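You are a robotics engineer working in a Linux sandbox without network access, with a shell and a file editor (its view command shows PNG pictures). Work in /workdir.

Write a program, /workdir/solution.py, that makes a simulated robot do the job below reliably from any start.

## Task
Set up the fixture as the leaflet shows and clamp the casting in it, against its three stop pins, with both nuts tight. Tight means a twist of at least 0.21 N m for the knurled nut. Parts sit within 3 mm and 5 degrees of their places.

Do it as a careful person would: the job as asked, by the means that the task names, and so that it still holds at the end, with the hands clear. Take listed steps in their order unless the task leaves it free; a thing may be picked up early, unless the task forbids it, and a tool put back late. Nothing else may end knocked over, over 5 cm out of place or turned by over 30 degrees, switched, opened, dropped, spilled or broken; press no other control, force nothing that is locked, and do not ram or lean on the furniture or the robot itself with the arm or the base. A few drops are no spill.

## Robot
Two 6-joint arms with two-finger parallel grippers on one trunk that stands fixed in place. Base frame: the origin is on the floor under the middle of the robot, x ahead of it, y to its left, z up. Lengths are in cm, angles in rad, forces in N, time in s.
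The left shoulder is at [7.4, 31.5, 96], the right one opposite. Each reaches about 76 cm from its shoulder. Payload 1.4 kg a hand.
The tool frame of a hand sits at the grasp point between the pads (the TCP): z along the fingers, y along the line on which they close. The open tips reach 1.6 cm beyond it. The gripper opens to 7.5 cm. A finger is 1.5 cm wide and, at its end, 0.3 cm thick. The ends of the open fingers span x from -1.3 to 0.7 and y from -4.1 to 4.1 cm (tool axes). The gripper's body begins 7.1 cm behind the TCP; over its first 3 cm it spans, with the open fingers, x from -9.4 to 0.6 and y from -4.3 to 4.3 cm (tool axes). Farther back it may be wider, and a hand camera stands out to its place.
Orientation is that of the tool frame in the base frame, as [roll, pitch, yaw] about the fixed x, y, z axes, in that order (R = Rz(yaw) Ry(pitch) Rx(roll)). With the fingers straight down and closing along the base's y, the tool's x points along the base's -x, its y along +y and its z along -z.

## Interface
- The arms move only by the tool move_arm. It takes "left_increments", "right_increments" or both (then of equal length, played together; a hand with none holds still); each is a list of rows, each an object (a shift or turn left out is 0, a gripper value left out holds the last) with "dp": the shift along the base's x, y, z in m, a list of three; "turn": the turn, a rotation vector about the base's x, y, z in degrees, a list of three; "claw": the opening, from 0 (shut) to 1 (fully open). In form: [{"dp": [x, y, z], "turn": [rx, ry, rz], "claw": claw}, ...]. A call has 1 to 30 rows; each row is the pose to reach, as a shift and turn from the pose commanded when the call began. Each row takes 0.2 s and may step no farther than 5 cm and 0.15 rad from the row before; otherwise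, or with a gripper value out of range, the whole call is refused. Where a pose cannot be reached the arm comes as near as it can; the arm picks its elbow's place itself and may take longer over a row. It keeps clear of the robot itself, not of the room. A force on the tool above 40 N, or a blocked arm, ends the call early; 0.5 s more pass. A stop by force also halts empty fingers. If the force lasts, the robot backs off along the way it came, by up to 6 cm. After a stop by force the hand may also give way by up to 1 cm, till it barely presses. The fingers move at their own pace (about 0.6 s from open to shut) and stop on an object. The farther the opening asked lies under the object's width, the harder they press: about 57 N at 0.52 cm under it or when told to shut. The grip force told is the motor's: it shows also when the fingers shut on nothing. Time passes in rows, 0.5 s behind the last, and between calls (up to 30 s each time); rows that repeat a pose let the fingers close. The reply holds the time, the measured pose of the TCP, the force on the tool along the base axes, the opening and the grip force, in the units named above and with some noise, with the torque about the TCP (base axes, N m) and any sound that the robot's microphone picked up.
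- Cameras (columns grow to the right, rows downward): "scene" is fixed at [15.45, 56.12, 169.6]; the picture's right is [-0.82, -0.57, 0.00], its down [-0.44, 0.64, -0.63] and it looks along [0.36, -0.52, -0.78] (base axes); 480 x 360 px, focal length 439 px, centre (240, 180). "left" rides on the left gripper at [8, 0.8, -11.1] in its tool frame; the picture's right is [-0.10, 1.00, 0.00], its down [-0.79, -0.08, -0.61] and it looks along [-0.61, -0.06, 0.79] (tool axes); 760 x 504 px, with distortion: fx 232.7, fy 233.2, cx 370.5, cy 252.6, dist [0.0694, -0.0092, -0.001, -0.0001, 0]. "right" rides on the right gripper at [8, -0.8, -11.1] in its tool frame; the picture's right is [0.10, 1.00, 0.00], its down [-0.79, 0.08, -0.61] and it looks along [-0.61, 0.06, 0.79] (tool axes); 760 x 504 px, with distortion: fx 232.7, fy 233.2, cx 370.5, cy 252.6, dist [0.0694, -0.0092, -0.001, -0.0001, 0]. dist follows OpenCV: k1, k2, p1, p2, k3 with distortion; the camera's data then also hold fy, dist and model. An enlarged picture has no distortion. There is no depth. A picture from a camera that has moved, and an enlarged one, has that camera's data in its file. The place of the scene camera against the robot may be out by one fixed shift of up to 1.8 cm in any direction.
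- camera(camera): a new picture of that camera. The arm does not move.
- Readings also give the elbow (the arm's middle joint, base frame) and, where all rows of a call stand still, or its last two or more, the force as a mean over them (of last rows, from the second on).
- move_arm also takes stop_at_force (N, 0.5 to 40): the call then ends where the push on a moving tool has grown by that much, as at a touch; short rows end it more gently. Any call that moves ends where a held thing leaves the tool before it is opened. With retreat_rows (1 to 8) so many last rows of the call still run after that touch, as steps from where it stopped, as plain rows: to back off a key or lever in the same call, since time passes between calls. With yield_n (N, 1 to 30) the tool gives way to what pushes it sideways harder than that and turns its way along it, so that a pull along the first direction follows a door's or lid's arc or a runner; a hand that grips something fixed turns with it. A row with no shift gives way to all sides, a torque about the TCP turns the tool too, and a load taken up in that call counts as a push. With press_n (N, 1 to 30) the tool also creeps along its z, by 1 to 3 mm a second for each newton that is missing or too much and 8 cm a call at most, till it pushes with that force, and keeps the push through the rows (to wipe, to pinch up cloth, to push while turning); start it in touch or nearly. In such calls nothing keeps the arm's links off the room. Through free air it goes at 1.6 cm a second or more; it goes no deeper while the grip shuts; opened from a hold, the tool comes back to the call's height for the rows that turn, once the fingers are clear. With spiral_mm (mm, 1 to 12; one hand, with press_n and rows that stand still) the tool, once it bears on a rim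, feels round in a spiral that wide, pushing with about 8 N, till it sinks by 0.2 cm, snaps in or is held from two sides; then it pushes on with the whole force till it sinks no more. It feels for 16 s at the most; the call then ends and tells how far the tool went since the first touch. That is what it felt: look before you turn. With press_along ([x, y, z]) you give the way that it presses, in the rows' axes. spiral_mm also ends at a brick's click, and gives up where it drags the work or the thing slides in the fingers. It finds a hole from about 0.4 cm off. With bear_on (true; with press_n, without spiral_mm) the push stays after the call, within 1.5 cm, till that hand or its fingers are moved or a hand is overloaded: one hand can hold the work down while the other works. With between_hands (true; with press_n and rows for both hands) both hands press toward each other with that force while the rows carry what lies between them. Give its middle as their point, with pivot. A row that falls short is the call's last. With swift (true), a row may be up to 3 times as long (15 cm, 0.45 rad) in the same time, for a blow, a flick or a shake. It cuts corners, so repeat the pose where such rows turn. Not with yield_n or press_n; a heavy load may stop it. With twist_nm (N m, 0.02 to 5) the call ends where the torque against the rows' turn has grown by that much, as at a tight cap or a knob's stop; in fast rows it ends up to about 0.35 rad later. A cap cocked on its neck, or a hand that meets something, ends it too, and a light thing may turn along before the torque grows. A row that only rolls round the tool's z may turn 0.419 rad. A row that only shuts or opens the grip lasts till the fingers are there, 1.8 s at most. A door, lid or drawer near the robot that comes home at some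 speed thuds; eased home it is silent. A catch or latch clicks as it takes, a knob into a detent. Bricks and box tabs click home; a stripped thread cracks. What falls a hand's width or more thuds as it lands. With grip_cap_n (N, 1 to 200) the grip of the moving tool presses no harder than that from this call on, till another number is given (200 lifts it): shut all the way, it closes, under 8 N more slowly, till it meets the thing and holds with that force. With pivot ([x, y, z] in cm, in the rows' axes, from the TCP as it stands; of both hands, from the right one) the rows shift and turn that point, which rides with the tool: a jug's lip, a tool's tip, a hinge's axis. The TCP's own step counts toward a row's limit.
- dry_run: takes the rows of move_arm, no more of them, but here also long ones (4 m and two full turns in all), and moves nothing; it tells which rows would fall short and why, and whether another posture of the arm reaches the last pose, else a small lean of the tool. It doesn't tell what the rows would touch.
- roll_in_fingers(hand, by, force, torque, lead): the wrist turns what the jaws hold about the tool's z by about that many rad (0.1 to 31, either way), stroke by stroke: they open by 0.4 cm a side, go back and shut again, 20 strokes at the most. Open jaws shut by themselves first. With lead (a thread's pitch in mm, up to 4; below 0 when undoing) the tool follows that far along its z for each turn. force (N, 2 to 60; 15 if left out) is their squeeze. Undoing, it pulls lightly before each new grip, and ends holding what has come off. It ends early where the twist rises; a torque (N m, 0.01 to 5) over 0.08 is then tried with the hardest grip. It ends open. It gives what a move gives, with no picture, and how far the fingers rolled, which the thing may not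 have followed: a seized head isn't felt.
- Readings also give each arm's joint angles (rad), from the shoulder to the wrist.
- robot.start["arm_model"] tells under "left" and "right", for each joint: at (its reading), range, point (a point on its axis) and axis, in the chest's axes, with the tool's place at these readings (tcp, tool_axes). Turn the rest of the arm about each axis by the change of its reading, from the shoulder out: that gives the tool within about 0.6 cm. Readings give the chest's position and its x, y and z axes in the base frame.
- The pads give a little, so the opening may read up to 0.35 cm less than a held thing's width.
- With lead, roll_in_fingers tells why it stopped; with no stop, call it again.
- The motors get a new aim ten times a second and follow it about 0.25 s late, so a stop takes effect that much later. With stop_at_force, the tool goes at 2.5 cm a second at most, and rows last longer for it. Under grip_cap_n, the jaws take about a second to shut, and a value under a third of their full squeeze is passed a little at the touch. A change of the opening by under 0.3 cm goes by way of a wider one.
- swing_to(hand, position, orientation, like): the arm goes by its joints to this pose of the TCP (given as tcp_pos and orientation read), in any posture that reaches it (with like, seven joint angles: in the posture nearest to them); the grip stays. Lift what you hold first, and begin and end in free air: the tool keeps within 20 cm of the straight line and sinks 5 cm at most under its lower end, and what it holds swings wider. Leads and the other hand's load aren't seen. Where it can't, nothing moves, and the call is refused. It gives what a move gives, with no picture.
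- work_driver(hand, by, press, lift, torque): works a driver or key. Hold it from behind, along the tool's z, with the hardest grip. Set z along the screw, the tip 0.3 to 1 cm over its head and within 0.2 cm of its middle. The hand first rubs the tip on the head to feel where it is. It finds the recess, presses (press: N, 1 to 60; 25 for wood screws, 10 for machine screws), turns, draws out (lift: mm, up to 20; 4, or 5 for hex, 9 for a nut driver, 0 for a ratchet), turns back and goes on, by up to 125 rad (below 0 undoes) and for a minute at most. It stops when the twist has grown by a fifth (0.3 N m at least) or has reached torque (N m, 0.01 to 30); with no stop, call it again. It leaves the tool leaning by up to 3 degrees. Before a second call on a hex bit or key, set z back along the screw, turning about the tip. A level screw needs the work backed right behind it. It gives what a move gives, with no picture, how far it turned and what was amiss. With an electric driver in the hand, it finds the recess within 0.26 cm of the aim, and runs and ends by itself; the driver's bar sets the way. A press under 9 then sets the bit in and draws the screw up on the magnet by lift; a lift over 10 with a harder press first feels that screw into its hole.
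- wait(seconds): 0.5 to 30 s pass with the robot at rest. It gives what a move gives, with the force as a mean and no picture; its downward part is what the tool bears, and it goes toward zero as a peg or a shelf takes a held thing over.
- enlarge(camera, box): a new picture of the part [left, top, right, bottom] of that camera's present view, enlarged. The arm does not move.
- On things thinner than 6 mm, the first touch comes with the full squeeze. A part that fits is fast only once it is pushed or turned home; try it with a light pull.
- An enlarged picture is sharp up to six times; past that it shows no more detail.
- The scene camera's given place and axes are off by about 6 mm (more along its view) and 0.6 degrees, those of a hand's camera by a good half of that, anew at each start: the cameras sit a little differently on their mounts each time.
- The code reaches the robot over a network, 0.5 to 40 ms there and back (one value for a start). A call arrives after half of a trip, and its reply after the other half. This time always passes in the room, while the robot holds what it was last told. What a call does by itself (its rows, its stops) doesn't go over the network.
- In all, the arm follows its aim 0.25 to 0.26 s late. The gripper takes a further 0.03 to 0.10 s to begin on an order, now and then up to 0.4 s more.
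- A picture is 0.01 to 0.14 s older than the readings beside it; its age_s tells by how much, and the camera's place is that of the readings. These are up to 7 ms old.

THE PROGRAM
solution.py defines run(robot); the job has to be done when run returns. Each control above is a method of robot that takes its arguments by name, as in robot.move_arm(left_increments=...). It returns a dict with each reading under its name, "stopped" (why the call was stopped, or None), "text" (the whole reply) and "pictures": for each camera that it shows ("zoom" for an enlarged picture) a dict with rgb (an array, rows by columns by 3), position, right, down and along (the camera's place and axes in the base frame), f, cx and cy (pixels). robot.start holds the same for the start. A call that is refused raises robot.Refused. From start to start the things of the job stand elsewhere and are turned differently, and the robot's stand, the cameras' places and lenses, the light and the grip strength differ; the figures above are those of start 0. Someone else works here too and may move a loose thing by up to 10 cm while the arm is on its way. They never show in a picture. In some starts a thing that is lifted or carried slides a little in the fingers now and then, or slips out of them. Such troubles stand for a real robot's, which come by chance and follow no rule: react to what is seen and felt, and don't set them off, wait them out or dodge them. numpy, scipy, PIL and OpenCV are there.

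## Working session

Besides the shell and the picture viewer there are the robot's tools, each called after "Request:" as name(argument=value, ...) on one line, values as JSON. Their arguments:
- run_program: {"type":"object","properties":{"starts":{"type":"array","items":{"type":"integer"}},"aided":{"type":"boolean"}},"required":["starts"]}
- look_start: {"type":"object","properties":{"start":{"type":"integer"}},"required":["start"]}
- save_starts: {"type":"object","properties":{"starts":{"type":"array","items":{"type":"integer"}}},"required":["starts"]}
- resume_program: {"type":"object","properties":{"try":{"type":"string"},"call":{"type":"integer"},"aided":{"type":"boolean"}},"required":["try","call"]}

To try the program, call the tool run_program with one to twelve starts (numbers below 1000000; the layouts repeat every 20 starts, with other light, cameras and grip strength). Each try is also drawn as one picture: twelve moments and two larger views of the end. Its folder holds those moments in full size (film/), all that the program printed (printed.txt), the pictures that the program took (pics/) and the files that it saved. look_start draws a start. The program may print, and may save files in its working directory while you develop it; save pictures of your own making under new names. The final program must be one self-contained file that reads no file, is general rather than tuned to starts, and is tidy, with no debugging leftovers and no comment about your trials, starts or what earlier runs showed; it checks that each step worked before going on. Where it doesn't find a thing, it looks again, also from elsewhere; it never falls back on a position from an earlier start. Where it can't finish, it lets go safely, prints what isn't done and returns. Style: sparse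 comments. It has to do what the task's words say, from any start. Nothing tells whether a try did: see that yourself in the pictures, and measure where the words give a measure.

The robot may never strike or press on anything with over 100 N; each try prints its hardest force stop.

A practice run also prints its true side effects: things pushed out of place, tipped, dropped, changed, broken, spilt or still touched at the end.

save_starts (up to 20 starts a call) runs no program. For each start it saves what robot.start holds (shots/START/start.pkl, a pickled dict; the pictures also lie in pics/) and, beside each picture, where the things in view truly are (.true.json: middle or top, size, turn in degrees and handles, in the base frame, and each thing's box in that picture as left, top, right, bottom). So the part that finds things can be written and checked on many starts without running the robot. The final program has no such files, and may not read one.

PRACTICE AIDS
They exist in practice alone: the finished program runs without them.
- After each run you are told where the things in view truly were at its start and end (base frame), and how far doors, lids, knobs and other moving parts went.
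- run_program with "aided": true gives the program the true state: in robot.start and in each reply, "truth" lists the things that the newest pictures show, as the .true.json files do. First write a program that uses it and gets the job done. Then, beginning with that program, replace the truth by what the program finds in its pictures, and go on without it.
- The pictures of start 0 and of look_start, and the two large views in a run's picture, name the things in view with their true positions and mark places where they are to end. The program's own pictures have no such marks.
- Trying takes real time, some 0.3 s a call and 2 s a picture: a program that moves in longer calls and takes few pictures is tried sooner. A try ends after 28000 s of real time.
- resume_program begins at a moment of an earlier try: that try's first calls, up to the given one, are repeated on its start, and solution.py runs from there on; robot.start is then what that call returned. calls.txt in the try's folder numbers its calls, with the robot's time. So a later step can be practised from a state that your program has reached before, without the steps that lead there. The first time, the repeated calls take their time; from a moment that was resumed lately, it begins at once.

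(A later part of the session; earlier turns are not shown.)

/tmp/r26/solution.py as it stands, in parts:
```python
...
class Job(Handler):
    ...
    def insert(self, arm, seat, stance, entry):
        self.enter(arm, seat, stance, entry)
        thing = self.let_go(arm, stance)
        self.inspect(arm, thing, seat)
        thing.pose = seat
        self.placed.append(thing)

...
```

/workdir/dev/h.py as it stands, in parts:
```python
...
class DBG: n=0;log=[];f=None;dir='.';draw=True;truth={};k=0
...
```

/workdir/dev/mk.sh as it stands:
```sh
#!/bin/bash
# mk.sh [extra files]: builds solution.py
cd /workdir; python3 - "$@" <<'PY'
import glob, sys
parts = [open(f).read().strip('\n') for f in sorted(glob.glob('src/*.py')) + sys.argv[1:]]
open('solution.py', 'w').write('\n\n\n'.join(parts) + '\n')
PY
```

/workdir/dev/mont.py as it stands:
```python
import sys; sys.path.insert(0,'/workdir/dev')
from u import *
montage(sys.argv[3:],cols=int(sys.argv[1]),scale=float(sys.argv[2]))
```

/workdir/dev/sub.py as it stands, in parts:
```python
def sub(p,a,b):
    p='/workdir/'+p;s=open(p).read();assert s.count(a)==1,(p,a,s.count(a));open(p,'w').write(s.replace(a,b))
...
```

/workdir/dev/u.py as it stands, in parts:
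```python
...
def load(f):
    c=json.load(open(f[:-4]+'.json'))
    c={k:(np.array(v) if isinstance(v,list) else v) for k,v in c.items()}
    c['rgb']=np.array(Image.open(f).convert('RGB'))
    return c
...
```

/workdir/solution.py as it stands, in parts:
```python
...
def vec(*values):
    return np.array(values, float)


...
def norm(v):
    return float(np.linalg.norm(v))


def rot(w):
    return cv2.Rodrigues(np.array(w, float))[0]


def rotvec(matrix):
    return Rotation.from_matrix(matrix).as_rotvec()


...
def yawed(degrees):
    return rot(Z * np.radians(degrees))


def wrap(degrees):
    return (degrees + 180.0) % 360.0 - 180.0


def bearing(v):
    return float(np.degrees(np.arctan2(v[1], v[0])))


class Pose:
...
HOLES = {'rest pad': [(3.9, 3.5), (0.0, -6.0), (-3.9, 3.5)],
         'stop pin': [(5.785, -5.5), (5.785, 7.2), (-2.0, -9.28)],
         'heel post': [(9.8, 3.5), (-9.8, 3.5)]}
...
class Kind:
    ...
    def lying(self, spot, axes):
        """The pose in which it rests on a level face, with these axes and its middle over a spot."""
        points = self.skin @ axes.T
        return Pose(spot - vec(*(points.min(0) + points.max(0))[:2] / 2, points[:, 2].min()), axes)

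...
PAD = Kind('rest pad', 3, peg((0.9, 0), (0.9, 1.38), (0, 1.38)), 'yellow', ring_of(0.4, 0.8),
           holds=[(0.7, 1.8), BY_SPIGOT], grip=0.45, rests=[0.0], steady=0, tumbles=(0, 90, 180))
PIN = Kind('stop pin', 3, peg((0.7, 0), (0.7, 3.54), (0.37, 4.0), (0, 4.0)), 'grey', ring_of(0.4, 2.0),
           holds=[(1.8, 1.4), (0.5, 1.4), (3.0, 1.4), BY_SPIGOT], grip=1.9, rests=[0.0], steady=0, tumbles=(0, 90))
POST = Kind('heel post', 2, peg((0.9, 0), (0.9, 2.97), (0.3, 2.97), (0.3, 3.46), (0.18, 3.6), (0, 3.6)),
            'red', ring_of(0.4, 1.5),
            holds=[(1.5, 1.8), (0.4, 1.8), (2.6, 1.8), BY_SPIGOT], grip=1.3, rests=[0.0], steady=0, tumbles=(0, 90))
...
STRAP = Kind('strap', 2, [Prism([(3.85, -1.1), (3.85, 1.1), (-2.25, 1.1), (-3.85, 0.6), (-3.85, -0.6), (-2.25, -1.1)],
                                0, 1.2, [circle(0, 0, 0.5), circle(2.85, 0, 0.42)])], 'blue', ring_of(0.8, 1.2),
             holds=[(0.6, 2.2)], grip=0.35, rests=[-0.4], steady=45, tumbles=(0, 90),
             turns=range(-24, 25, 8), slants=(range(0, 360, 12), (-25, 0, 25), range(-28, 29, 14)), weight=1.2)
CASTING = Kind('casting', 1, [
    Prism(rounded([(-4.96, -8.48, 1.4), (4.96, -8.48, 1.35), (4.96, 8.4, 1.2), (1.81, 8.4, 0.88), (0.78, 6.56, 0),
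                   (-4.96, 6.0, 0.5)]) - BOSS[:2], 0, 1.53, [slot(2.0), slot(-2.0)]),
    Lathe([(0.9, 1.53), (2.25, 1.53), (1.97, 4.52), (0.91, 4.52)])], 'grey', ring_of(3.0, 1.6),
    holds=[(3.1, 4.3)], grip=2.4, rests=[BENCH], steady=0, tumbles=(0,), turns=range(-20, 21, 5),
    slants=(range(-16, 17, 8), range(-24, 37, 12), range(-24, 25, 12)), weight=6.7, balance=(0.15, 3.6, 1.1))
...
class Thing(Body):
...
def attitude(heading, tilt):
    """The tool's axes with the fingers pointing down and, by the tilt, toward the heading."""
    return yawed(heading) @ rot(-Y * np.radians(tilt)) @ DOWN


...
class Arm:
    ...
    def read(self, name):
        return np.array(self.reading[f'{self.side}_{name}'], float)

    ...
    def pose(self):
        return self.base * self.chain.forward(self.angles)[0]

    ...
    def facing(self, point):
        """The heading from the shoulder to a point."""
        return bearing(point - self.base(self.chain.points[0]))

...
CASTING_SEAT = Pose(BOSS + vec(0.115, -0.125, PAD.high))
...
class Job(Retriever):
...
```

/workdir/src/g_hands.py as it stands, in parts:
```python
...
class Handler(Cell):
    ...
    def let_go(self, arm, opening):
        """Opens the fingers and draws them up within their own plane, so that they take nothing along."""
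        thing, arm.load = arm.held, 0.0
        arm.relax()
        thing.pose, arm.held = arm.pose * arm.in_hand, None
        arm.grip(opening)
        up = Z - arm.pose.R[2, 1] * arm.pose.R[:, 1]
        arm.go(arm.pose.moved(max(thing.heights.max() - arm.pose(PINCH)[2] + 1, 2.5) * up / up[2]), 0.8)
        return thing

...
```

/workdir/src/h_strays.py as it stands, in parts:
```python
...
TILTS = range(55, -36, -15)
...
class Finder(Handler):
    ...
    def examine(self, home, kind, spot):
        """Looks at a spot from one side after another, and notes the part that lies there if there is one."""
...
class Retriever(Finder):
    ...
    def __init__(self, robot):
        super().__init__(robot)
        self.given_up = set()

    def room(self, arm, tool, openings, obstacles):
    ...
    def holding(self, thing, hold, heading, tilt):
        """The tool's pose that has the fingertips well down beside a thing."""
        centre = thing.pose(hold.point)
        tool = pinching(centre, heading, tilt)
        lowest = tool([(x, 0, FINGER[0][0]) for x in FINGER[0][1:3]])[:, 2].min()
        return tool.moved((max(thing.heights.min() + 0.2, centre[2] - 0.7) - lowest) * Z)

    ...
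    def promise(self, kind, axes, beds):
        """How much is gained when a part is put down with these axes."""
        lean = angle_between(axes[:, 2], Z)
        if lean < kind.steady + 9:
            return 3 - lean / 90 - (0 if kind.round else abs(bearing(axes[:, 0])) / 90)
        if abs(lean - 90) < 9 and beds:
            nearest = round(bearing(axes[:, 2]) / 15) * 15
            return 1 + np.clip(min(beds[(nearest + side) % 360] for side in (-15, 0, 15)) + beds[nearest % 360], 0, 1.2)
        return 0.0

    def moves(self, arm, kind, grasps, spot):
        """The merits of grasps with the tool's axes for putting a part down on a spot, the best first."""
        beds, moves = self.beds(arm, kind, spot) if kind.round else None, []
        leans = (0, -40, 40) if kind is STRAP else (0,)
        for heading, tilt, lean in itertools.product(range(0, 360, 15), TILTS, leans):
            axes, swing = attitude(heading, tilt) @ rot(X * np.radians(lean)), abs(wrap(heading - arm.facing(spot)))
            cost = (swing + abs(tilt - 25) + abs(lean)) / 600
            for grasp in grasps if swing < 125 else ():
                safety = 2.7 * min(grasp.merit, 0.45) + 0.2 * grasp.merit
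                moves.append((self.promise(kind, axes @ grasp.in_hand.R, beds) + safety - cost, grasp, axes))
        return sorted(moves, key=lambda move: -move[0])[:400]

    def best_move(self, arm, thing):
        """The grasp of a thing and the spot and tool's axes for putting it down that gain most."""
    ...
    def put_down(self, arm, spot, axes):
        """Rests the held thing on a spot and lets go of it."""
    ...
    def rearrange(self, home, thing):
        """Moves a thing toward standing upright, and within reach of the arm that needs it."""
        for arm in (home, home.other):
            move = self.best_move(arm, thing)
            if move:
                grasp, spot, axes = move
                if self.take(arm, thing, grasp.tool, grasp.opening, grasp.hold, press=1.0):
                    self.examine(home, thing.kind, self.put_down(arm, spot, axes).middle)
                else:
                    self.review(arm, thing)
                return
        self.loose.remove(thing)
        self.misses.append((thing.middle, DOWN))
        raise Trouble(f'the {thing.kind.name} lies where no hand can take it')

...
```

Request:
run_program(starts=[2,0])

```text
start 2: the program ran to its end; ended at 536 s after 233 calls; force stops 0; side effects: none; picture: runs/040_start2/film.png
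truly, at the start (base frame, cm): rest pad middle [53.3, 31.7, 76.0], turned -90.0 degrees; rest pad middle [53.3, 22.7, 76.0], turned -90.0 degrees; rest pad middle [58.7, 27.2, 76.0], turned -90.0 degrees; stop pin middle [58.7, 31.7, 77.3], turned -90.0 degrees; stop pin middle [58.8, 18.3, 77.3], turned -90.0 degrees; stop pin middle [53.3, 18.3, 77.3], turned -90.0 degrees; heel post middle [53.3, 27.2, 77.1], turned -90.0 degrees; heel post middle [58.7, 22.8, 77.1], turned -90.0 degrees; master casting middle [54.1, -24.2, 76.3], turned -101.0 degrees; strap clamp middle [56.3, -37.9, 76.2], turned -92.0 degrees; thick washer middle [53.4, 39.5, 76.1], turned -90.0 degrees; strap clamp middle [55.8, -42.9, 76.2], turned -90.0 degrees; thick washer middle [58.6, 39.5, 76.1], turned -90.0 degrees; knurled nut middle [40.2, 26.3, 74.9], turned -83.0 degrees; knurled nut middle [42.0, 16.3, 74.9], turned -93.0 degrees
truly, at the end (base frame, cm): rest pad middle [53.3, 31.7, 76.0], turned -90.0 degrees; rest pad middle [53.3, 22.7, 76.0], turned -90.0 degrees; rest pad middle [58.7, 27.2, 76.0], turned -90.0 degrees; stop pin middle [58.7, 31.7, 77.3], turned -90.0 degrees; stop pin middle [58.8, 18.3, 77.3], turned -90.0 degrees; stop pin middle [53.3, 18.3, 77.3], turned -90.0 degrees; heel post middle [53.3, 27.2, 77.1], turned -90.0 degrees; heel post middle [58.7, 22.8, 77.1], turned -90.0 degrees; master casting middle [53.8, -23.3, 76.3], turned -98.0 degrees; strap clamp middle [44.5, -1.1, 76.6], turned -92.0 degrees; thick washer middle [53.4, 39.5, 76.1], turned -90.0 degrees; strap clamp middle [55.8, -42.9, 76.2], turned -90.0 degrees; thick washer middle [58.6, 39.5, 76.1], turned -90.0 degrees; knurled nut middle [40.2, 26.3, 74.9], turned -83.0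 degrees; knurled nut middle [42.0, 16.3, 74.9], turned -93.0 degrees
the strap has slipped in the fingers

start 0: the program ran to its end; ended at 544 s after 231 calls; force stops 0; side effects: fx strap0 on the floor; picture: runs/040_start0/film.png
truly, at the start (base frame, cm): rest pad middle [53.3, 31.7, 76.0], turned -90.0 degrees; rest pad middle [53.3, 22.7, 76.0], turned -90.0 degrees; rest pad middle [58.7, 27.2, 76.0], turned -90.0 degrees; stop pin middle [58.7, 31.7, 77.3], turned -90.0 degrees; stop pin middle [58.8, 18.3, 77.3], turned -90.0 degrees; stop pin middle [53.3, 18.3, 77.3], turned -90.0 degrees; heel post middle [53.3, 27.2, 77.1], turned -90.0 degrees; heel post middle [58.7, 22.8, 77.1], turned -90.0 degrees; master casting middle [46.4, -25.6, 76.3], turned -85.0 degrees; strap clamp middle [56.1, -38.3, 76.2], turned -96.0 degrees; thick washer middle [53.4, 39.5, 76.1], turned -90.0 degrees; strap clamp middle [55.5, -43.6, 76.2], turned -93.0 degrees; thick washer middle [58.6, 39.5, 76.1], turned -90.0 degrees; knurled nut middle [44.8, 31.2, 74.9], turned -106.0 degrees; knurled nut middle [40.6, 16.6, 74.9], turned -86.0 degrees
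truly, at the end (base frame, cm): rest pad middle [53.3, 31.7, 76.0], turned -90.0 degrees; rest pad middle [53.3, 22.7, 76.0], turned -90.0 degrees; rest pad middle [58.7, 27.2, 76.0], turned -90.0 degrees; stop pin middle [58.7, 31.7, 77.3], turned -90.0 degrees; stop pin middle [58.8, 18.3, 77.3], turned -90.0 degrees; stop pin middle [53.3, 18.3, 77.3], turned -90.0 degrees; heel post middle [53.3, 27.2, 77.1], turned -90.0 degrees; heel post middle [58.7, 22.8, 77.1], turned -90.0 degrees; master casting middle [46.4, -25.6, 76.3], turned -85.0 degrees; strap clamp middle [29.6, -1.2, 0.6], turned 53.0 degrees; thick washer middle [53.4, 39.5, 76.1], turned -90.0 degrees; strap clamp middle [55.5, -43.6, 76.2], turned -93.0 degrees; thick washer middle [58.6, 39.5, 76.1], turned -90.0 degrees; knurled nut middle [44.8, 31.2, 74.9], turned -106.0 degrees; knurled nut middle [40.6, 16.6, 74.9], turned -86.0 degrees
```

```bash
cd /workdir; for s in 2 0; do echo == $s; grep -E "STEP|WITHDRAW|HUNT|EXAMINE|MOVE|STOPPED|TEXT|INSPECT|DROP|PLAN" runs/040_start$s/dbg.txt | cut -c1-230; done
```

```text
== 2
000 STEP finding the parts on the right 0.0 0.09
011 STEP finding the parts on the left 17.8 25.99
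025 PLAN strap [  4.35 -37.87  -0.42] [ -8.00 -18.00  -2.00] h-2 t17 o4.2 m0.78 h-50 t17 o4.2 m0.60 1.08
035 STOPPED stopped in row 9 (right hand): the held thing left the tool; the commanded pose is now the measured one
035 WITHDRAW the strap has slipped in the fingers 65.5 84.07
040 HUNT strap
048 EXAMINE strap [  8.50 -34.50  -1.40] True strap [  5.72 -33.23  -1.71] lean26 yaw0
048 MOVE right strap [  5.72 -33.23  -1.71] lean26 yaw0 1.93 grasp -0.53 h0 t25 l0 o4.2 at0.6 len0 -> [ -8.00 -34.00  -2.00] h0 t25 l0 => lean 1 dir -180 yaw 0
061 EXAMINE strap [  5.92 -33.21  -1.09] True strap [  6.17 -32.14  -1.83] lean2 yaw7
061 PLAN strap [  6.17 -32.14  -1.83] [ -8.00 -18.00  -2.00] h7 t20 o3.4 m-0.25 h-50 t20 o4.2 m0.60 0.49
073 DROP side -0.2 90 78 [-7.86 -4.76  1.07] 78.47
079 EXAMINE strap [-8.30 -4.50  1.10] True strap [-6.95 -6.81 -0.18] lean1 yaw70
079 MOVE right strap [-6.95 -6.81 -0.18] lean1 yaw70 4.83 grasp 0.43 h70 t25 l0 o4.2 at0.6 len0 -> [ -8.00 -34.00  -2.00] h0 t25 l0 => lean 1 dir -180 yaw 0
100 EXAMINE strap [ -8.12 -34.02  -1.51] True strap [ -8.23 -34.01  -2.20] lean1 yaw0
100 PLAN strap [ -8.23 -34.01  -2.20] [ -8.00 -18.00  -2.00] h0 t8 o4.2 m0.78 h-50 t8 o4.2 m0.60 0.78
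111 DROP side -0.2 90 78 [-7.64 -4.64  1.46] 77.9
117 EXAMINE strap [-8.30 -4.50  1.10] True strap [-5.99 -4.85 -0.21] lean1 yaw71
117 MOVE right strap [-5.99 -4.85 -0.21] lean1 yaw71 6.53 grasp 0.38 h71 t25 l0 o4.2 at0.6 len0 -> [ -8.00 -34.00  -2.00] h0 t25 l0 => lean 1 dir -180 yaw -0
139 EXAMINE strap [ -8.31 -33.95  -1.51] True strap [ -8.36 -33.84  -2.22] lean0 yaw0
139 PLAN strap [ -8.36 -33.84  -2.22] [ -8.00 -18.00  -2.00] h0 t8 o4.2 m0.78 h-50 t8 o4.2 m0.60 0.9
150 DROP side -0.2 90 78 [-7.67 -4.65  1.43] 78.23
156 EXAMINE strap [-8.30 -4.50  1.10] True strap [-9.36 -5.64 -0.22] lean1 yaw69
156 MOVE right strap [-9.36 -5.64 -0.22] lean1 yaw69 4.69 grasp 0.31 h69 t25 l0 o3.2 at0.6 len0 -> [ -8.00 -34.00  -2.00] h0 t25 l0 => lean 1 dir -180 yaw 0
176 EXAMINE strap [ -8.08 -33.97  -1.51] True strap [ -8.23 -33.88  -2.21] lean0 yaw0
176 PLAN strap [ -8.23 -33.88  -2.21] [ -8.00 -18.00  -2.00] h0 t8 o4.2 m0.78 h-50 t8 o4.2 m0.60 0.93
188 DROP side -0.2 90 78 [-7.73 -4.73  1.45] 77.79
194 EXAMINE strap [-8.30 -4.50  1.10] True strap [-6.94 -4.80 -0.27] lean2 yaw86
194 MOVE right strap [-6.94 -4.80 -0.27] lean2 yaw86 4.16 grasp 0.28 h86 t25 l0 o4.2 at0.6 len0 -> [ -8.00 -34.00  -2.00] h0 t25 l0 => lean 1 dir -180 yaw 0
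214 EXAMINE strap [ -8.19 -33.98  -1.50] True strap [ -8.35 -33.82  -2.20] lean0 yaw0
214 PLAN strap [ -8.35 -33.82  -2.20] [ -8.00 -18.00  -2.00] h0 t8 o4.2 m0.78 h-50 t8 o4.2 m0.60 0.51
225 DROP side -0.2 90 78 [-7.67 -4.61  1.48] 78.19
231 EXAMINE strap [-8.30 -4.50  1.10] True strap [-7.36 -1.00 -0.26] lean1 yaw-2
231 WITHDRAW None 518.2 676.78
== 0
000 STEP finding the parts on the right 0.0 0.11
011 STEP finding the parts on the left 18.3 25.34
025 PLAN strap [  4.17 -38.21  -0.42] [ -8.00 -18.00  -2.00] h-6 t44 o4.2 m0.79 h-50 t44 o3.4 m-0.21 1.06
037 DROP side -0.2 80 78 [-7.91 -4.94  1.87] 81.23
039 TEXT right hand out of reach, approached as far as the arm can: row 10 (row 10: the arm would meet the robot's body; short by 0.5 cm and 0.0 rad)
041 TEXT right hand out of reach, approached as far as the arm can: row 4 (row 4: the arm would meet the robot's body; short by 0.5 cm and 0.0 rad)
047 EXAMINE strap [-8.30 -4.50  1.10] True strap [-9.56 -6.08  0.84] lean90 yaw168
047 MOVE right strap [-9.56 -6.08  0.84] lean90 yaw168 1.65 grasp 0.49 h-12 t-5 l0 o3.2 at0.6 len1 -> [ -8.00 -38.00  -2.00] h-112 t17 l39 => lean 51 dir -22 yaw 57
068 EXAMINE strap [ -7.91 -38.64   0.33] True strap [ -8.25 -38.41  -1.19] lean90 yaw55
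068 MOVE right strap [ -8.25 -38.41  -1.19] lean90 yaw55 2.25 grasp 0.49 h55 t25 l0 o3.2 at0.6 len1 -> [ -8.00 -38.00  -2.00] h37 t17 l-39 => lean 51 dir -53 yaw 30
089 EXAMINE strap [ -8.32 -38.11  -0.30] True strap [ -8.95 -37.57  -2.19] lean1 yaw31
089 PLAN strap [ -8.95 -37.57  -2.19] [ -8.00 -18.00  -2.00] h31 t44 o4.2 m0.67 h-50 t44 o3.4 m-0.21 0.78
105 DROP side -0.2 80 78 [-7.95 -4.88  1.68] 81.35
107 TEXT right hand out of reach, approached as far as the arm can: row 7 (row 7: the arm would meet the robot's body; short by 0.4 cm and 0.0 rad)
109 TEXT right hand out of reach, approached as far as the arm can: row 4 (row 4: the arm would meet the robot's body; short by 0.3 cm and 0.0 rad)
117 EXAMINE strap [-8.30 -4.50  1.10] False 
117 HUNT strap
125 EXAMINE strap [-2.00 -6.25  0.60] True strap [-2.44 -8.35 -0.16] lean1 yaw61
125 MOVE right strap [-2.44 -8.35 -0.16] lean1 yaw61 1.85 grasp 0.49 h61 t25 l0 o4.2 at0.6 len0 -> [ -8.00 -38.00  -2.00] h0 t25 l0 => lean 0 dir 180 yaw -0
144 EXAMINE strap [ -8.15 -37.93  -1.48] True strap [ -8.23 -37.71  -2.19] lean1 yaw0
144 PLAN strap [ -8.23 -37.71  -2.19] [ -8.00 -18.00  -2.00] h0 t44 o4.2 m0.77 h-50 t44 o3.4 m-0.21 0.98
156 DROP side -0.2 80 78 [-7.94 -5.03  1.82] 81.48
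158 TEXT right hand out of reach, approached as far as the arm can: row 10 (row 10: the arm would meet the robot's body; short by 0.4 cm and 0.0 rad)
160 TEXT right hand out of reach, approached as far as the arm can: row 4 (row 4: the arm would meet the robot's body; short by 0.3 cm and 0.0 rad)
161 TEXT right hand out of reach, approached as far as the arm can: row 1 (row 1: the arm would meet the robot's body; short by 1.5 cm and 0.0 rad)
174 EXAMINE strap [-8.30 -4.50  1.10] False 
174 HUNT strap
183 EXAMINE strap [-8.25 -9.75  0.60] True strap [ -7.89 -10.67  -0.18] lean1 yaw130
183 MOVE right strap [ -7.89 -10.67  -0.18] lean1 yaw130 3.77 grasp -0.03 h130 t25 l0 o3.2 at0.6 len0 -> [ -8.00 -38.00  -2.00] h0 t25 l0 => lean 1 dir -0 yaw 0
203 EXAMINE strap [ -8.18 -37.97  -1.44] True strap [ -8.19 -37.93  -2.23] lean1 yaw0
203 PLAN strap [ -8.19 -37.93  -2.23] [ -8.00 -18.00  -2.00] h0 t44 o4.2 m0.76 h-50 t44 o3.4 m-0.21 0.71
219 DROP side -0.2 80 78 [-7.87 -4.93  1.85] 81.36
221 TEXT right hand out of reach, approached as far as the arm can: row 10 (row 10: the arm would meet the robot's body; short by 0.6 cm and 0.0 rad)
222 TEXT right hand out of reach, approached as far as the arm can: row 4 (row 4: the arm would meet the robot's body; short by 0.5 cm and 0.0 rad)
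226 TEXT heard: thud, thud
230 EXAMINE strap [-8.30 -4.50  1.10] False 
230 WITHDRAW None 543.5 722.58
```

```bash
cd /workdir; sed -n '/^047 MOVE/,/^089 EXAMINE/p' runs/040_start0/dbg.txt | cut -c1-200; python3 dev/mont.py 4 0.5 $(ls runs/040_start0/o_0{5,6,7,8}*.jpg | head -16) && echo ok
```

```text
047 MOVE right strap [-9.56 -6.08  0.84] lean90 yaw168 1.65 grasp 0.49 h-12 t-5 l0 o3.2 at0.6 len1 -> [ -8.00 -38.00  -2.00] h-112 t17 l39 => lean 51 dir -22 yaw 57
048   travel r [-0.02 -0.19  0.09  0.29 -0.04  0.03] elb 0.97 fr [-0.05  0.01  0.00  0.08  0.05  0.07] [ 0.25  0.73  0.52  0.49  0.24  0.22]
049  again strap True 0.85 0.78 0.87* 0.78 0.65 0.71 0.64 [-0.22  0.03  0.18 -0.44  0.32  0.15]
051  again strap True 0.90* [ 0.11 -0.15 -0.00  0.66 -0.17 -0.01]
052   nudge [ 0.09 -0.01 -0.49] -> [ 0.08  0.10  0.04] [ 0.50  0.10  0.10]
053   go [ 0.02  0.14  0.11  0.32  0.08  0.05] F [-1.80 -0.30 -0.30]
054   grip 0 1.2 56.8 [ 0.01 -0.02  0.00  0.11  0.07 -0.09]
055   go [ 0.07  0.06  0.28  0.25 -0.24 -0.12] F [ 3.00  2.00 -2.70]
056   travel r [ 0.31 -0.32  0.42 -0.51 -1.17 -0.34] elb 2.54 fr [-0.03 -0.07 -0.05 -0.01  0.03 -0.03] [ 0.26  0.70  0.49  0.52  0.28  0.23]
057  reg r False 0.00/0 0.00/0 0.00/0 0.00/0 0.00/0 [ 0.00  0.00  0.00  0.00  0.00  0.00]
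058  held True 0.97* 0.73 0.79 [-0.08  0.02  0.02 -0.65 -0.16 -0.09] at [ -8.90 -37.71   2.22] 51.39 57.6
059   go [ 0.04  0.28 -0.05 -0.05  0.03  0.48] F [-0.20  1.10  2.40]
060   nudge [ 0.04  0.28 -0.25] -> [ 0.14  0.43 -0.09] [ 0.50 -0.10  1.20]
061   nudge [ 0.14  0.43 -0.09] -> [ 0.07  0.35 -0.13] [ 0.60 -0.20  0.80]
062   go [-0.20  0.41 -0.28  0.82  0.94  0.83] F [-0.20 -2.00  2.30]
064   grip 2.8 2.81 0.0 [-0.02  0.01 -0.02  0.02  0.09  0.01]
065   go [ 0.01 -0.19  0.07 -0.10  0.22 -0.39] F [ 3.00 -1.50 -2.90]
066   travel r [-0.16 -0.06 -0.11 -0.08  0.35 -0.25] elb 1.6 fr [ 0.08 -0.07 -0.06  0.16 -0.09 -0.11] [ 0.20  0.78  0.49  0.64  0.35  0.25]
067  reg r True 0.84/274 [-0.35  0.16 -0.08  0.79  0.43  0.08]
068  sight [ -7.91 -38.64   0.33] 2.3 m1.73 strap [ -8.25 -38.41  -1.19] lean90 yaw55; m1.16 strap [ -7.27 -39.10  -1.19] lean90 yaw-125; m0.98 strap [ -7.26 -37.03  -1.22] lean90 yaw56; m0.87 strap [
068  propped [ -7.91 -38.64   0.33] 3.3 m0.92 strap [ -8.36 -38.35  -1.05] lean11 yaw55; m0.79 strap [ -8.25 -38.89   0.12] lean31 yaw-117; m0.58 strap [ -9.69 -38.14  -0.22] lean36 yaw90
068 EXAMINE strap [ -7.91 -38.64   0.33] True strap [ -8.25 -38.41  -1.19] lean90 yaw55
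068 MOVE right strap [ -8.25 -38.41  -1.19] lean90 yaw55 2.25 grasp 0.49 h55 t25 l0 o3.2 at0.6 len1 -> [ -8.00 -38.00  -2.00] h37 t17 l-39 => lean 51 dir -53 yaw 30
069   travel r [-0.05 -0.14 -0.05  0.04  0.02 -0.22] elb 1.83 fr [ 0.08 -0.05 -0.06  0.15 -0.09 -0.11] [ 0.20  0.79  0.49  0.64  0.35  0.25]
070  again strap True 0.86* 0.78 0.80 0.72 0.85 [-0.04  0.45  0.16  1.24  2.75 -0.43]
072  again strap True 0.83* [-0.02 -0.27  0.08 -1.04 -0.59 -0.05]
073   nudge [-0.12 -0.26 -0.53] -> [ 0.10 -0.16  0.16] [ 0.30 -0.60 -0.20]
074   nudge [ 0.10 -0.16  0.16] -> [ 0.11 -0.13  0.09] [ 0.10 -0.50 -0.40]
075   nudge [ 0.11 -0.13  0.09] -> [-0.08  0.03  0.04] [-0.40  0.20  0.00]
076   go [ 0.09  0.10  0.10  0.22 -0.16  0.08] F [ 3.60 -2.20 -0.40]
077   grip 0 1.21 56.8 [ 0.00 -0.00 -0.01 -0.03  0.02 -0.10]
078   go [ 0.29 -0.11  0.10 -0.22 -0.71  0.01] F [-0.10  0.70 -3.30]
079   travel r [ 0.28 -0.08  0.20 -0.39 -0.26 -0.08] elb 2.37 fr [ 0.01 -0.10 -0.11  0.16  0.10 -0.13] [ 0.26  0.77  0.48  0.64  0.49  0.30]
080  reg r True 0.66/378 [-0.12  0.26  0.09  0.33  0.02 -0.05]
081  held True 0.89* 0.84 0.61 [-0.03  0.02 -0.07  0.34  0.09  0.16] at [ -8.77 -37.32   2.29] 51.18 29.41
082   go [ 0.28  0.02  0.17 -0.07 -0.75 -0.12] F [-3.40  0.60  1.00]
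083   go [ 0.24  0.00  0.06  0.02 -0.70  0.03] F [-3.50  0.00  1.70]
085   grip 2.81 2.81 0.0 [-0.01 -0.01 -0.00 -0.02  0.01 -0.01]
086   go [ 0.10  0.04 -0.13  0.29 -0.19  0.01] F [ 2.80  0.00 -3.20]
087   travel r [-0.26  0.04 -0.12  0.03  0.27 -0.05] elb 1.61 fr [ 0.02 -0.07 -0.03 -0.02  0.10 -0.05] [ 0.23  0.63  0.50  0.60  0.49  0.29]
088  reg r True 0.82/258 [ 0.10 -0.21 -0.17 -0.24 -0.17  0.30]
089  sight [ -8.32 -38.11  -0.30] 2.45 m1.65 strap [ -8.98 -37.56  -2.15] lean1 yaw30; m1.04 strap [ -9.22 -37.74  -1.01] lean94 yaw-149; m0.90 strap [ -6.56 -36.14  -2.16] lean1 yaw-150; m0.69 strap 
089  propped [ -8.32 -38.11  -0.30] 5.38 m1.65 strap [ -8.95 -37.57  -2.19] lean1 yaw31; m1.65 strap [ -8.96 -37.57  -2.18] lean1 yaw31; m0.99 strap [ -8.93 -37.56  -2.24] lean1 yaw-149
089 EXAMINE strap [ -8.32 -38.11  -0.30] True strap [ -8.95 -37.57  -2.19] lean1 yaw31
ok
```

View /tmp/m.png

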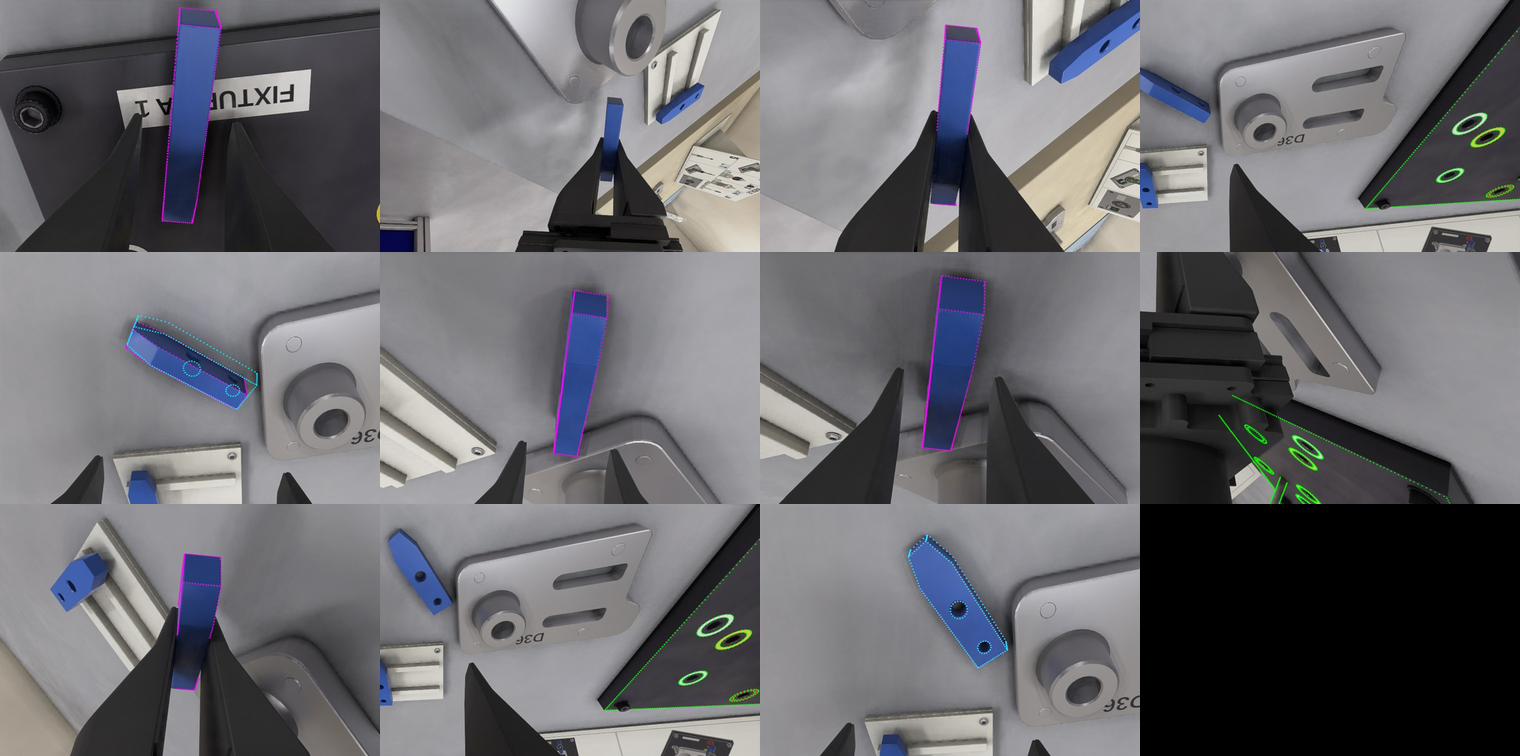

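```bash
cd /workdir; python3 - <<'EOF'
import sys; sys.path.insert(0,'dev')
from sub import *
sub('src/g_hands.py','''Opens the fingers and draws them up within their own plane, so that they take nothing along.''','''Opens the fingers and draws them up. A leaning hand draws its lower finger out from under the thing.''')
sub('src/g_hands.py','''up = Z - arm.pose.R[2, 1] * arm.pose.R[:, 1]''','''up = Z - 1.2 * arm.pose.R[2, 1] * arm.pose.R[:, 1]''')
sub('src/h_strays.py','''        """The tool's pose that has the fingertips well down beside a thing."""
        centre = thing.pose(hold.point)
''','''        """The tool's pose that has the fingertips well down beside a thing. A strap on edge is held higher up."""
        centre, depth = thing.pose(hold.point), 0.05 if thing.kind is STRAP and hold.lengthwise else 0.7
''')
sub('src/h_strays.py','''centre[2] - 0.7) - lowest''','''centre[2] - depth) - lowest''')
sub('src/h_strays.py','''(0 if kind.round else abs(bearing(axes[:, 0])) / 90)''','''(0 if kind.round else abs(bearing(axes[:, 0])) / 90 + 2 * abs(axes[2, 0]))''')
sub('src/h_strays.py','''        leans = (0, -40, 40) if kind is STRAP else (0,)
        for heading, tilt, lean in itertools.product(range(0, 360, 15), TILTS, leans):
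            axes, swing = attitude(heading, tilt) @ rot(X * np.radians(lean)), abs(wrap(heading - arm.facing(spot)))
            cost = (swing + abs(tilt - 25) + abs(lean)) / 600
''','''        leans = (0, -45, 45) if kind is STRAP else (0,)
        for heading, tilt, lean in itertools.product(range(0, 360, 15), TILTS, leans):
            axes = yawed(heading) @ rot(X * np.radians(lean)) @ attitude(0, tilt)
            swing = abs(wrap(heading - arm.facing(spot)))
            repeats = sum(other is kind and norm(rotvec(tried @ axes.T)) < 0.4 for other, tried in self.moves_made)
            cost = (swing + abs(tilt - 25) + abs(lean)) / 600 + 0.1 * repeats
''')
sub('src/h_strays.py','''        self.given_up = set()
''','''        self.given_up, self.moves_made = set(), []
''')
sub('src/h_strays.py','''                    self.examine(home, thing.kind, self.put_down(arm, spot, axes).middle)
''','''                    self.moves_made.append((thing.kind, axes))
                    self.examine(home, thing.kind, self.put_down(arm, spot, axes).middle)
''')
EOF
dev/mk.sh dev/h.py; cat > /tmp/st3.py <<'EOF'
import pickle,sys,itertools
exec(open('/workdir/solution.py').read())
DBG.dir='/tmp';DBG.f=sys.stdout
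class R:
    Refused=Exception
    start=pickle.load(open('/workdir/shots/103/start.pkl','rb'))
c=Job(R)
for a in (c.left,c.right): a.base=Pose((-52,0,-76))
for kind in (PAD,PIN,POST): c.placed+=[Thing(kind,Pose((x,y,0))) for x,y in HOLES[kind.name]]
c.placed.append(Thing(CASTING,CASTING_SEAT))
for spot,yaw,tip in [((-8,-22,-2),0,90),((-8,-18,-2),-50,90),((-8,-18,-2),115,-90),((-9,-6,0),168,90),((4,-33,-2),30,90),((2,-36,-2),-100,90),((-12,-16,-2),180,-90)]:
    t=Thing(STRAP,STRAP.lying(vec(*spot),yawed(yaw)@rot(X*np.radians(tip))));c.loose=[t];c.moves_made=[]
    for k in range(3):
        m=c.best_move(c.right,t)
        if m: c.moves_made.append((STRAP,m[2]));e=m[2]@m[0].in_hand.R;print('    pitch %.1f'%np.degrees(e[2,0]))
EOF
python3 /tmp/st3.py; awk 'length>120' src/*.py
```

```text
000 MOVE right strap [ -8.00 -21.40  -0.90] lean90 yaw0 2.46 grasp 0.50 h0 t25 l0 o3.2 at0.6 len1 -> [ -8.00 -30.00  -2.00] h-0 t33 l-45 => lean 45 dir -90 yaw 0
    pitch -0.0
000 MOVE right strap [ -8.00 -21.40  -0.90] lean90 yaw0 3.65 grasp 0.50 h0 t55 l0 o3.2 at0.6 len1 -> [ -8.00 -30.00  -2.00] h-0 t64 l-45 => lean 45 dir -90 yaw -0
    pitch -0.0
000 MOVE right strap [ -8.00 -21.40  -0.90] lean90 yaw0 5.13 grasp 0.50 h0 t-5 l0 o3.2 at0.6 len1 -> [ -8.00 -30.00  -2.00] h-0 t-7 l-45 => lean 45 dir -90 yaw -0
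    pitch -0.0
000 MOVE right strap [ -7.54 -17.61  -0.90] lean90 yaw-50 5.2 grasp 0.50 h-50 t25 l0 o3.2 at0.6 len1 -> [ -8.00 -30.00  -2.00] h-0 t33 l-45 => lean 45 dir -90 yaw -0
    pitch 0.0
000 MOVE right strap [ -7.54 -17.61  -0.90] lean90 yaw-50 6.94 grasp 0.50 h-50 t-5 l0 o3.2 at0.6 len1 -> [ -8.00 -30.00  -2.00] h-0 t-7 l-45 => lean 45 dir -90 yaw -0
    pitch 0.0
000 MOVE right strap [ -7.54 -17.61  -0.90] lean90 yaw-50 6.02 grasp 0.50 h-50 t25 l0 o3.2 at0.6 len1 -> [ -8.00 -30.00  -2.00] h-0 t33 l-45 => lean 45 dir -90 yaw -0
    pitch 0.0
000 MOVE right strap [ -7.46 -17.75  -0.90] lean90 yaw115 5.14 grasp 0.50 h115 t25 l0 o3.2 at0.6 len1 -> [ -8.00 -30.00  -2.00] h0 t33 l45 => lean 45 dir 90 yaw -0
    pitch -0.0
000 MOVE right strap [ -7.46 -17.75  -0.90] lean90 yaw115 5.84 grasp 0.50 h115 t-5 l0 o3.2 at0.6 len1 -> [ -8.00 -30.00  -2.00] h0 t-7 l45 => lean 45 dir 90 yaw 0
    pitch 0.0
000 MOVE right strap [ -7.46 -17.75  -0.90] lean90 yaw115 6.79 grasp 0.50 h115 t25 l0 o3.2 at0.6 len1 -> [ -8.00 -30.00  -2.00] h0 t33 l45 => lean 45 dir 90 yaw -0
    pitch -0.0
000 MOVE right strap [-9.12 -6.59  1.10] lean90 yaw168 4.07 grasp 0.50 h-12 t10 l0 o3.2 at0.6 len1 -> [ -8.00 -38.00  -2.00] h-120 t14 l45 => lean 45 dir -30 yaw 60
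    pitch 0.0
000 MOVE right strap [-9.12 -6.59  1.10] lean90 yaw168 5.14 grasp 0.50 h-12 t10 l0 o3.2 at0.6 len1 -> [ -8.00 -38.00  -2.00] h-120 t14 l45 => lean 45 dir -30 yaw 60
    pitch 0.0
000 MOVE right strap [-9.12 -6.59  1.10] lean90 yaw168 5.65 grasp 0.50 h-12 t10 l0 o3.2 at0.6 len1 -> [ -8.00 -38.00  -2.00] h-120 t14 l45 => lean 45 dir -30 yaw 60
    pitch 0.0
000 MOVE right strap [  3.70 -32.48  -0.90] lean90 yaw30 2.31 grasp 0.50 h30 t25 l0 o3.2 at0.6 len1 -> [ -8.00 -30.00  -2.00] h-0 t33 l-45 => lean 45 dir -90 yaw 0
    pitch -0.0
000 MOVE right strap [  3.70 -32.48  -0.90] lean90 yaw30 3.44 grasp 0.50 h30 t25 l0 o3.2 at0.6 len1 -> [ -8.00 -30.00  -2.00] h-0 t33 l-45 => lean 45 dir -90 yaw 0
    pitch -0.0
000 MOVE right strap [  3.70 -32.48  -0.90] lean90 yaw30 4.02 grasp 0.50 h30 t40 l0 o3.2 at0.6 len1 -> [ -8.00 -18.00  -2.00] h15 t50 l-45 => lean 45 dir -75 yaw 15
    pitch -0.0
000 MOVE right strap [  2.59 -36.10  -0.90] lean90 yaw-100 5.96 grasp 0.50 h-100 t25 l0 o3.2 at0.6 len1 -> [ -8.00 -30.00  -2.00] h-0 t33 l-45 => lean 45 dir -90 yaw -0
    pitch 0.0
000 MOVE right strap [  2.59 -36.10  -0.90] lean90 yaw-100 5.55 grasp 0.50 h-100 t-5 l0 o3.2 at0.6 len1 -> [ -8.00 -30.00  -2.00] h-0 t-7 l-45 => lean 45 dir -90 yaw -0
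    pitch 0.0
000 MOVE right strap [  2.59 -36.10  -0.90] lean90 yaw-100 7.35 grasp 0.50 h-100 t25 l0 o3.2 at0.6 len1 -> [ -8.00 -30.00  -2.00] h-0 t33 l-45 => lean 45 dir -90 yaw -0
    pitch 0.0
000 MOVE right strap [-12.00 -15.40  -0.90] lean90 yaw180 4.19 grasp 0.50 h-0 t-5 l0 o3.2 at0.6 len1 -> [ -8.00 -18.00  -2.00] h135 t-7 l-45 => lean 45 dir 45 yaw -45
    pitch -0.0
000 MOVE right strap [-12.00 -15.40  -0.90] lean90 yaw180 3.73 grasp 0.50 h-0 t-5 l0 o3.2 at0.6 len1 -> [ -8.00 -18.00  -2.00] h135 t-7 l-45 => lean 45 dir 45 yaw -45
    pitch -0.0
000 MOVE right strap [-12.00 -15.40  -0.90] lean90 yaw180 6.03 grasp 0.50 h-0 t-20 l0 o3.2 at0.6 len1 -> [ -8.00 -18.00  -2.00] h120 t-27 l-45 => lean 45 dir 30 yaw -60
    pitch -0.0
```

```bash
cd /workdir; ls; ls dev src shots 2>/dev/null | head -120; cat dev/mk.sh; cat dev/x14.py
```

```text
dev
pics
runs
shots
solution.py
src
start0
dev:
ba.py
base0.py
drops8.pkl
fake.py
fing.py
fr.py
fr2.py
h.py
jl.py
kin.py
lib.py
mk.sh
mont.py
off.py
pic.py
r.py
replay.py
rp2.py
shape.py
sub.py
u.py
walk.py
x1.py
x10.py
x11.py
x12.py
x13.py
x14.py
x15.py
x16.py
x2.py
x3.py
x4.py
x5.py
x6.py
x7.py
x8.py
x9.py

shots:
0
1
10
103
11
12
13
14
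15
16
17
18
19
2
3
4
5
6
7
8
9

src:
a_base.py
b_shapes.py
c_vision.py
d_parts.py
e_arm.py
f_sight.py
g_hands.py
h_strays.py
i_job.py
#!/bin/bash
# mk.sh [extra files]: builds solution.py
cd /workdir; python3 - "$@" <<'PY'
import glob, sys
parts = [open(f).read().strip('\n') for f in sorted(glob.glob('src/*.py')) + sys.argv[1:]]
open('solution.py', 'w').write('\n\n\n'.join(parts) + '\n')
PY
# resume test: fixture built up to the casting; drops straps early in the carry
START='/workdir/shots/103/start.pkl'
DROPS={STRAP:[5,8,3,6,10,4,7,9],WASHER:[],NUT:[]}
LIMIT=2300
class Enough(BaseException): pass
DBG.k=0
@hook(Arm,'travel')
def _(f,arm,goal,height,*a,**k):
    who=sys._getframe(2).f_code.co_name
    if arm.held and DROPS.get(arm.held.kind) and who=='bring' or arm.held and DROPS.get(arm.held.kind) and who=='put_down' and sys._getframe(3).f_code.co_name=='set_strap' and len(DROPS[STRAP])%2:
        n=DROPS[arm.held.kind].pop(0)
        route=arm.route(goal,height)
        arm.drive(route[:n])
        dbg('DROP',arm.side,arm.held.kind.name,(arm.pose*arm.in_hand).p,arm.reading['t'],time.time()-DBG.t0)
        arm.grip(arm.width+.5);arm.grip(0)
    return f(arm,goal,height,*a,**k)
@hook(Finder,'examine')
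def _(f,c,*a):
    if time.time()-DBG.t0>LIMIT: raise Enough
    return f(c,*a)
def _run(robot):
    now=dict(robot.r.start);robot.start=DBG.start=pickle.load(open(START,'rb'))
    c=Job(robot)
    for a in (c.left,c.right): a.take_reading(now);a.aim=a.motors.copy()
    for kind in (PAD,PIN,POST): c.placed+=[Thing(kind,Pose((x,y,0))) for x,y in HOLES[kind.name]]
    c.placed.append(Thing(CASTING,CASTING_SEAT))
    c.blocks.append(Body([Prism(rectangle(1.3-2.25,6.8+2.25,18.3-2.25,31.7+2.25),BENCH,0)],Pose()))
    steps=c.steps()
    try:
        for s in steps[:2]: c.persist(*s)
        c.landmarks+=[t for t in c.placed if t.kind is not PAD]
        c.examine(c.right,STRAP,vec(-12,-5.5,0))
        for s in steps[11:]:
            if 'washer' in s[0]: break
            while not c.persist(*s) and time.time()-DBG.t0<LIMIT: pass
    except Enough: pass
    c.withdraw()
```

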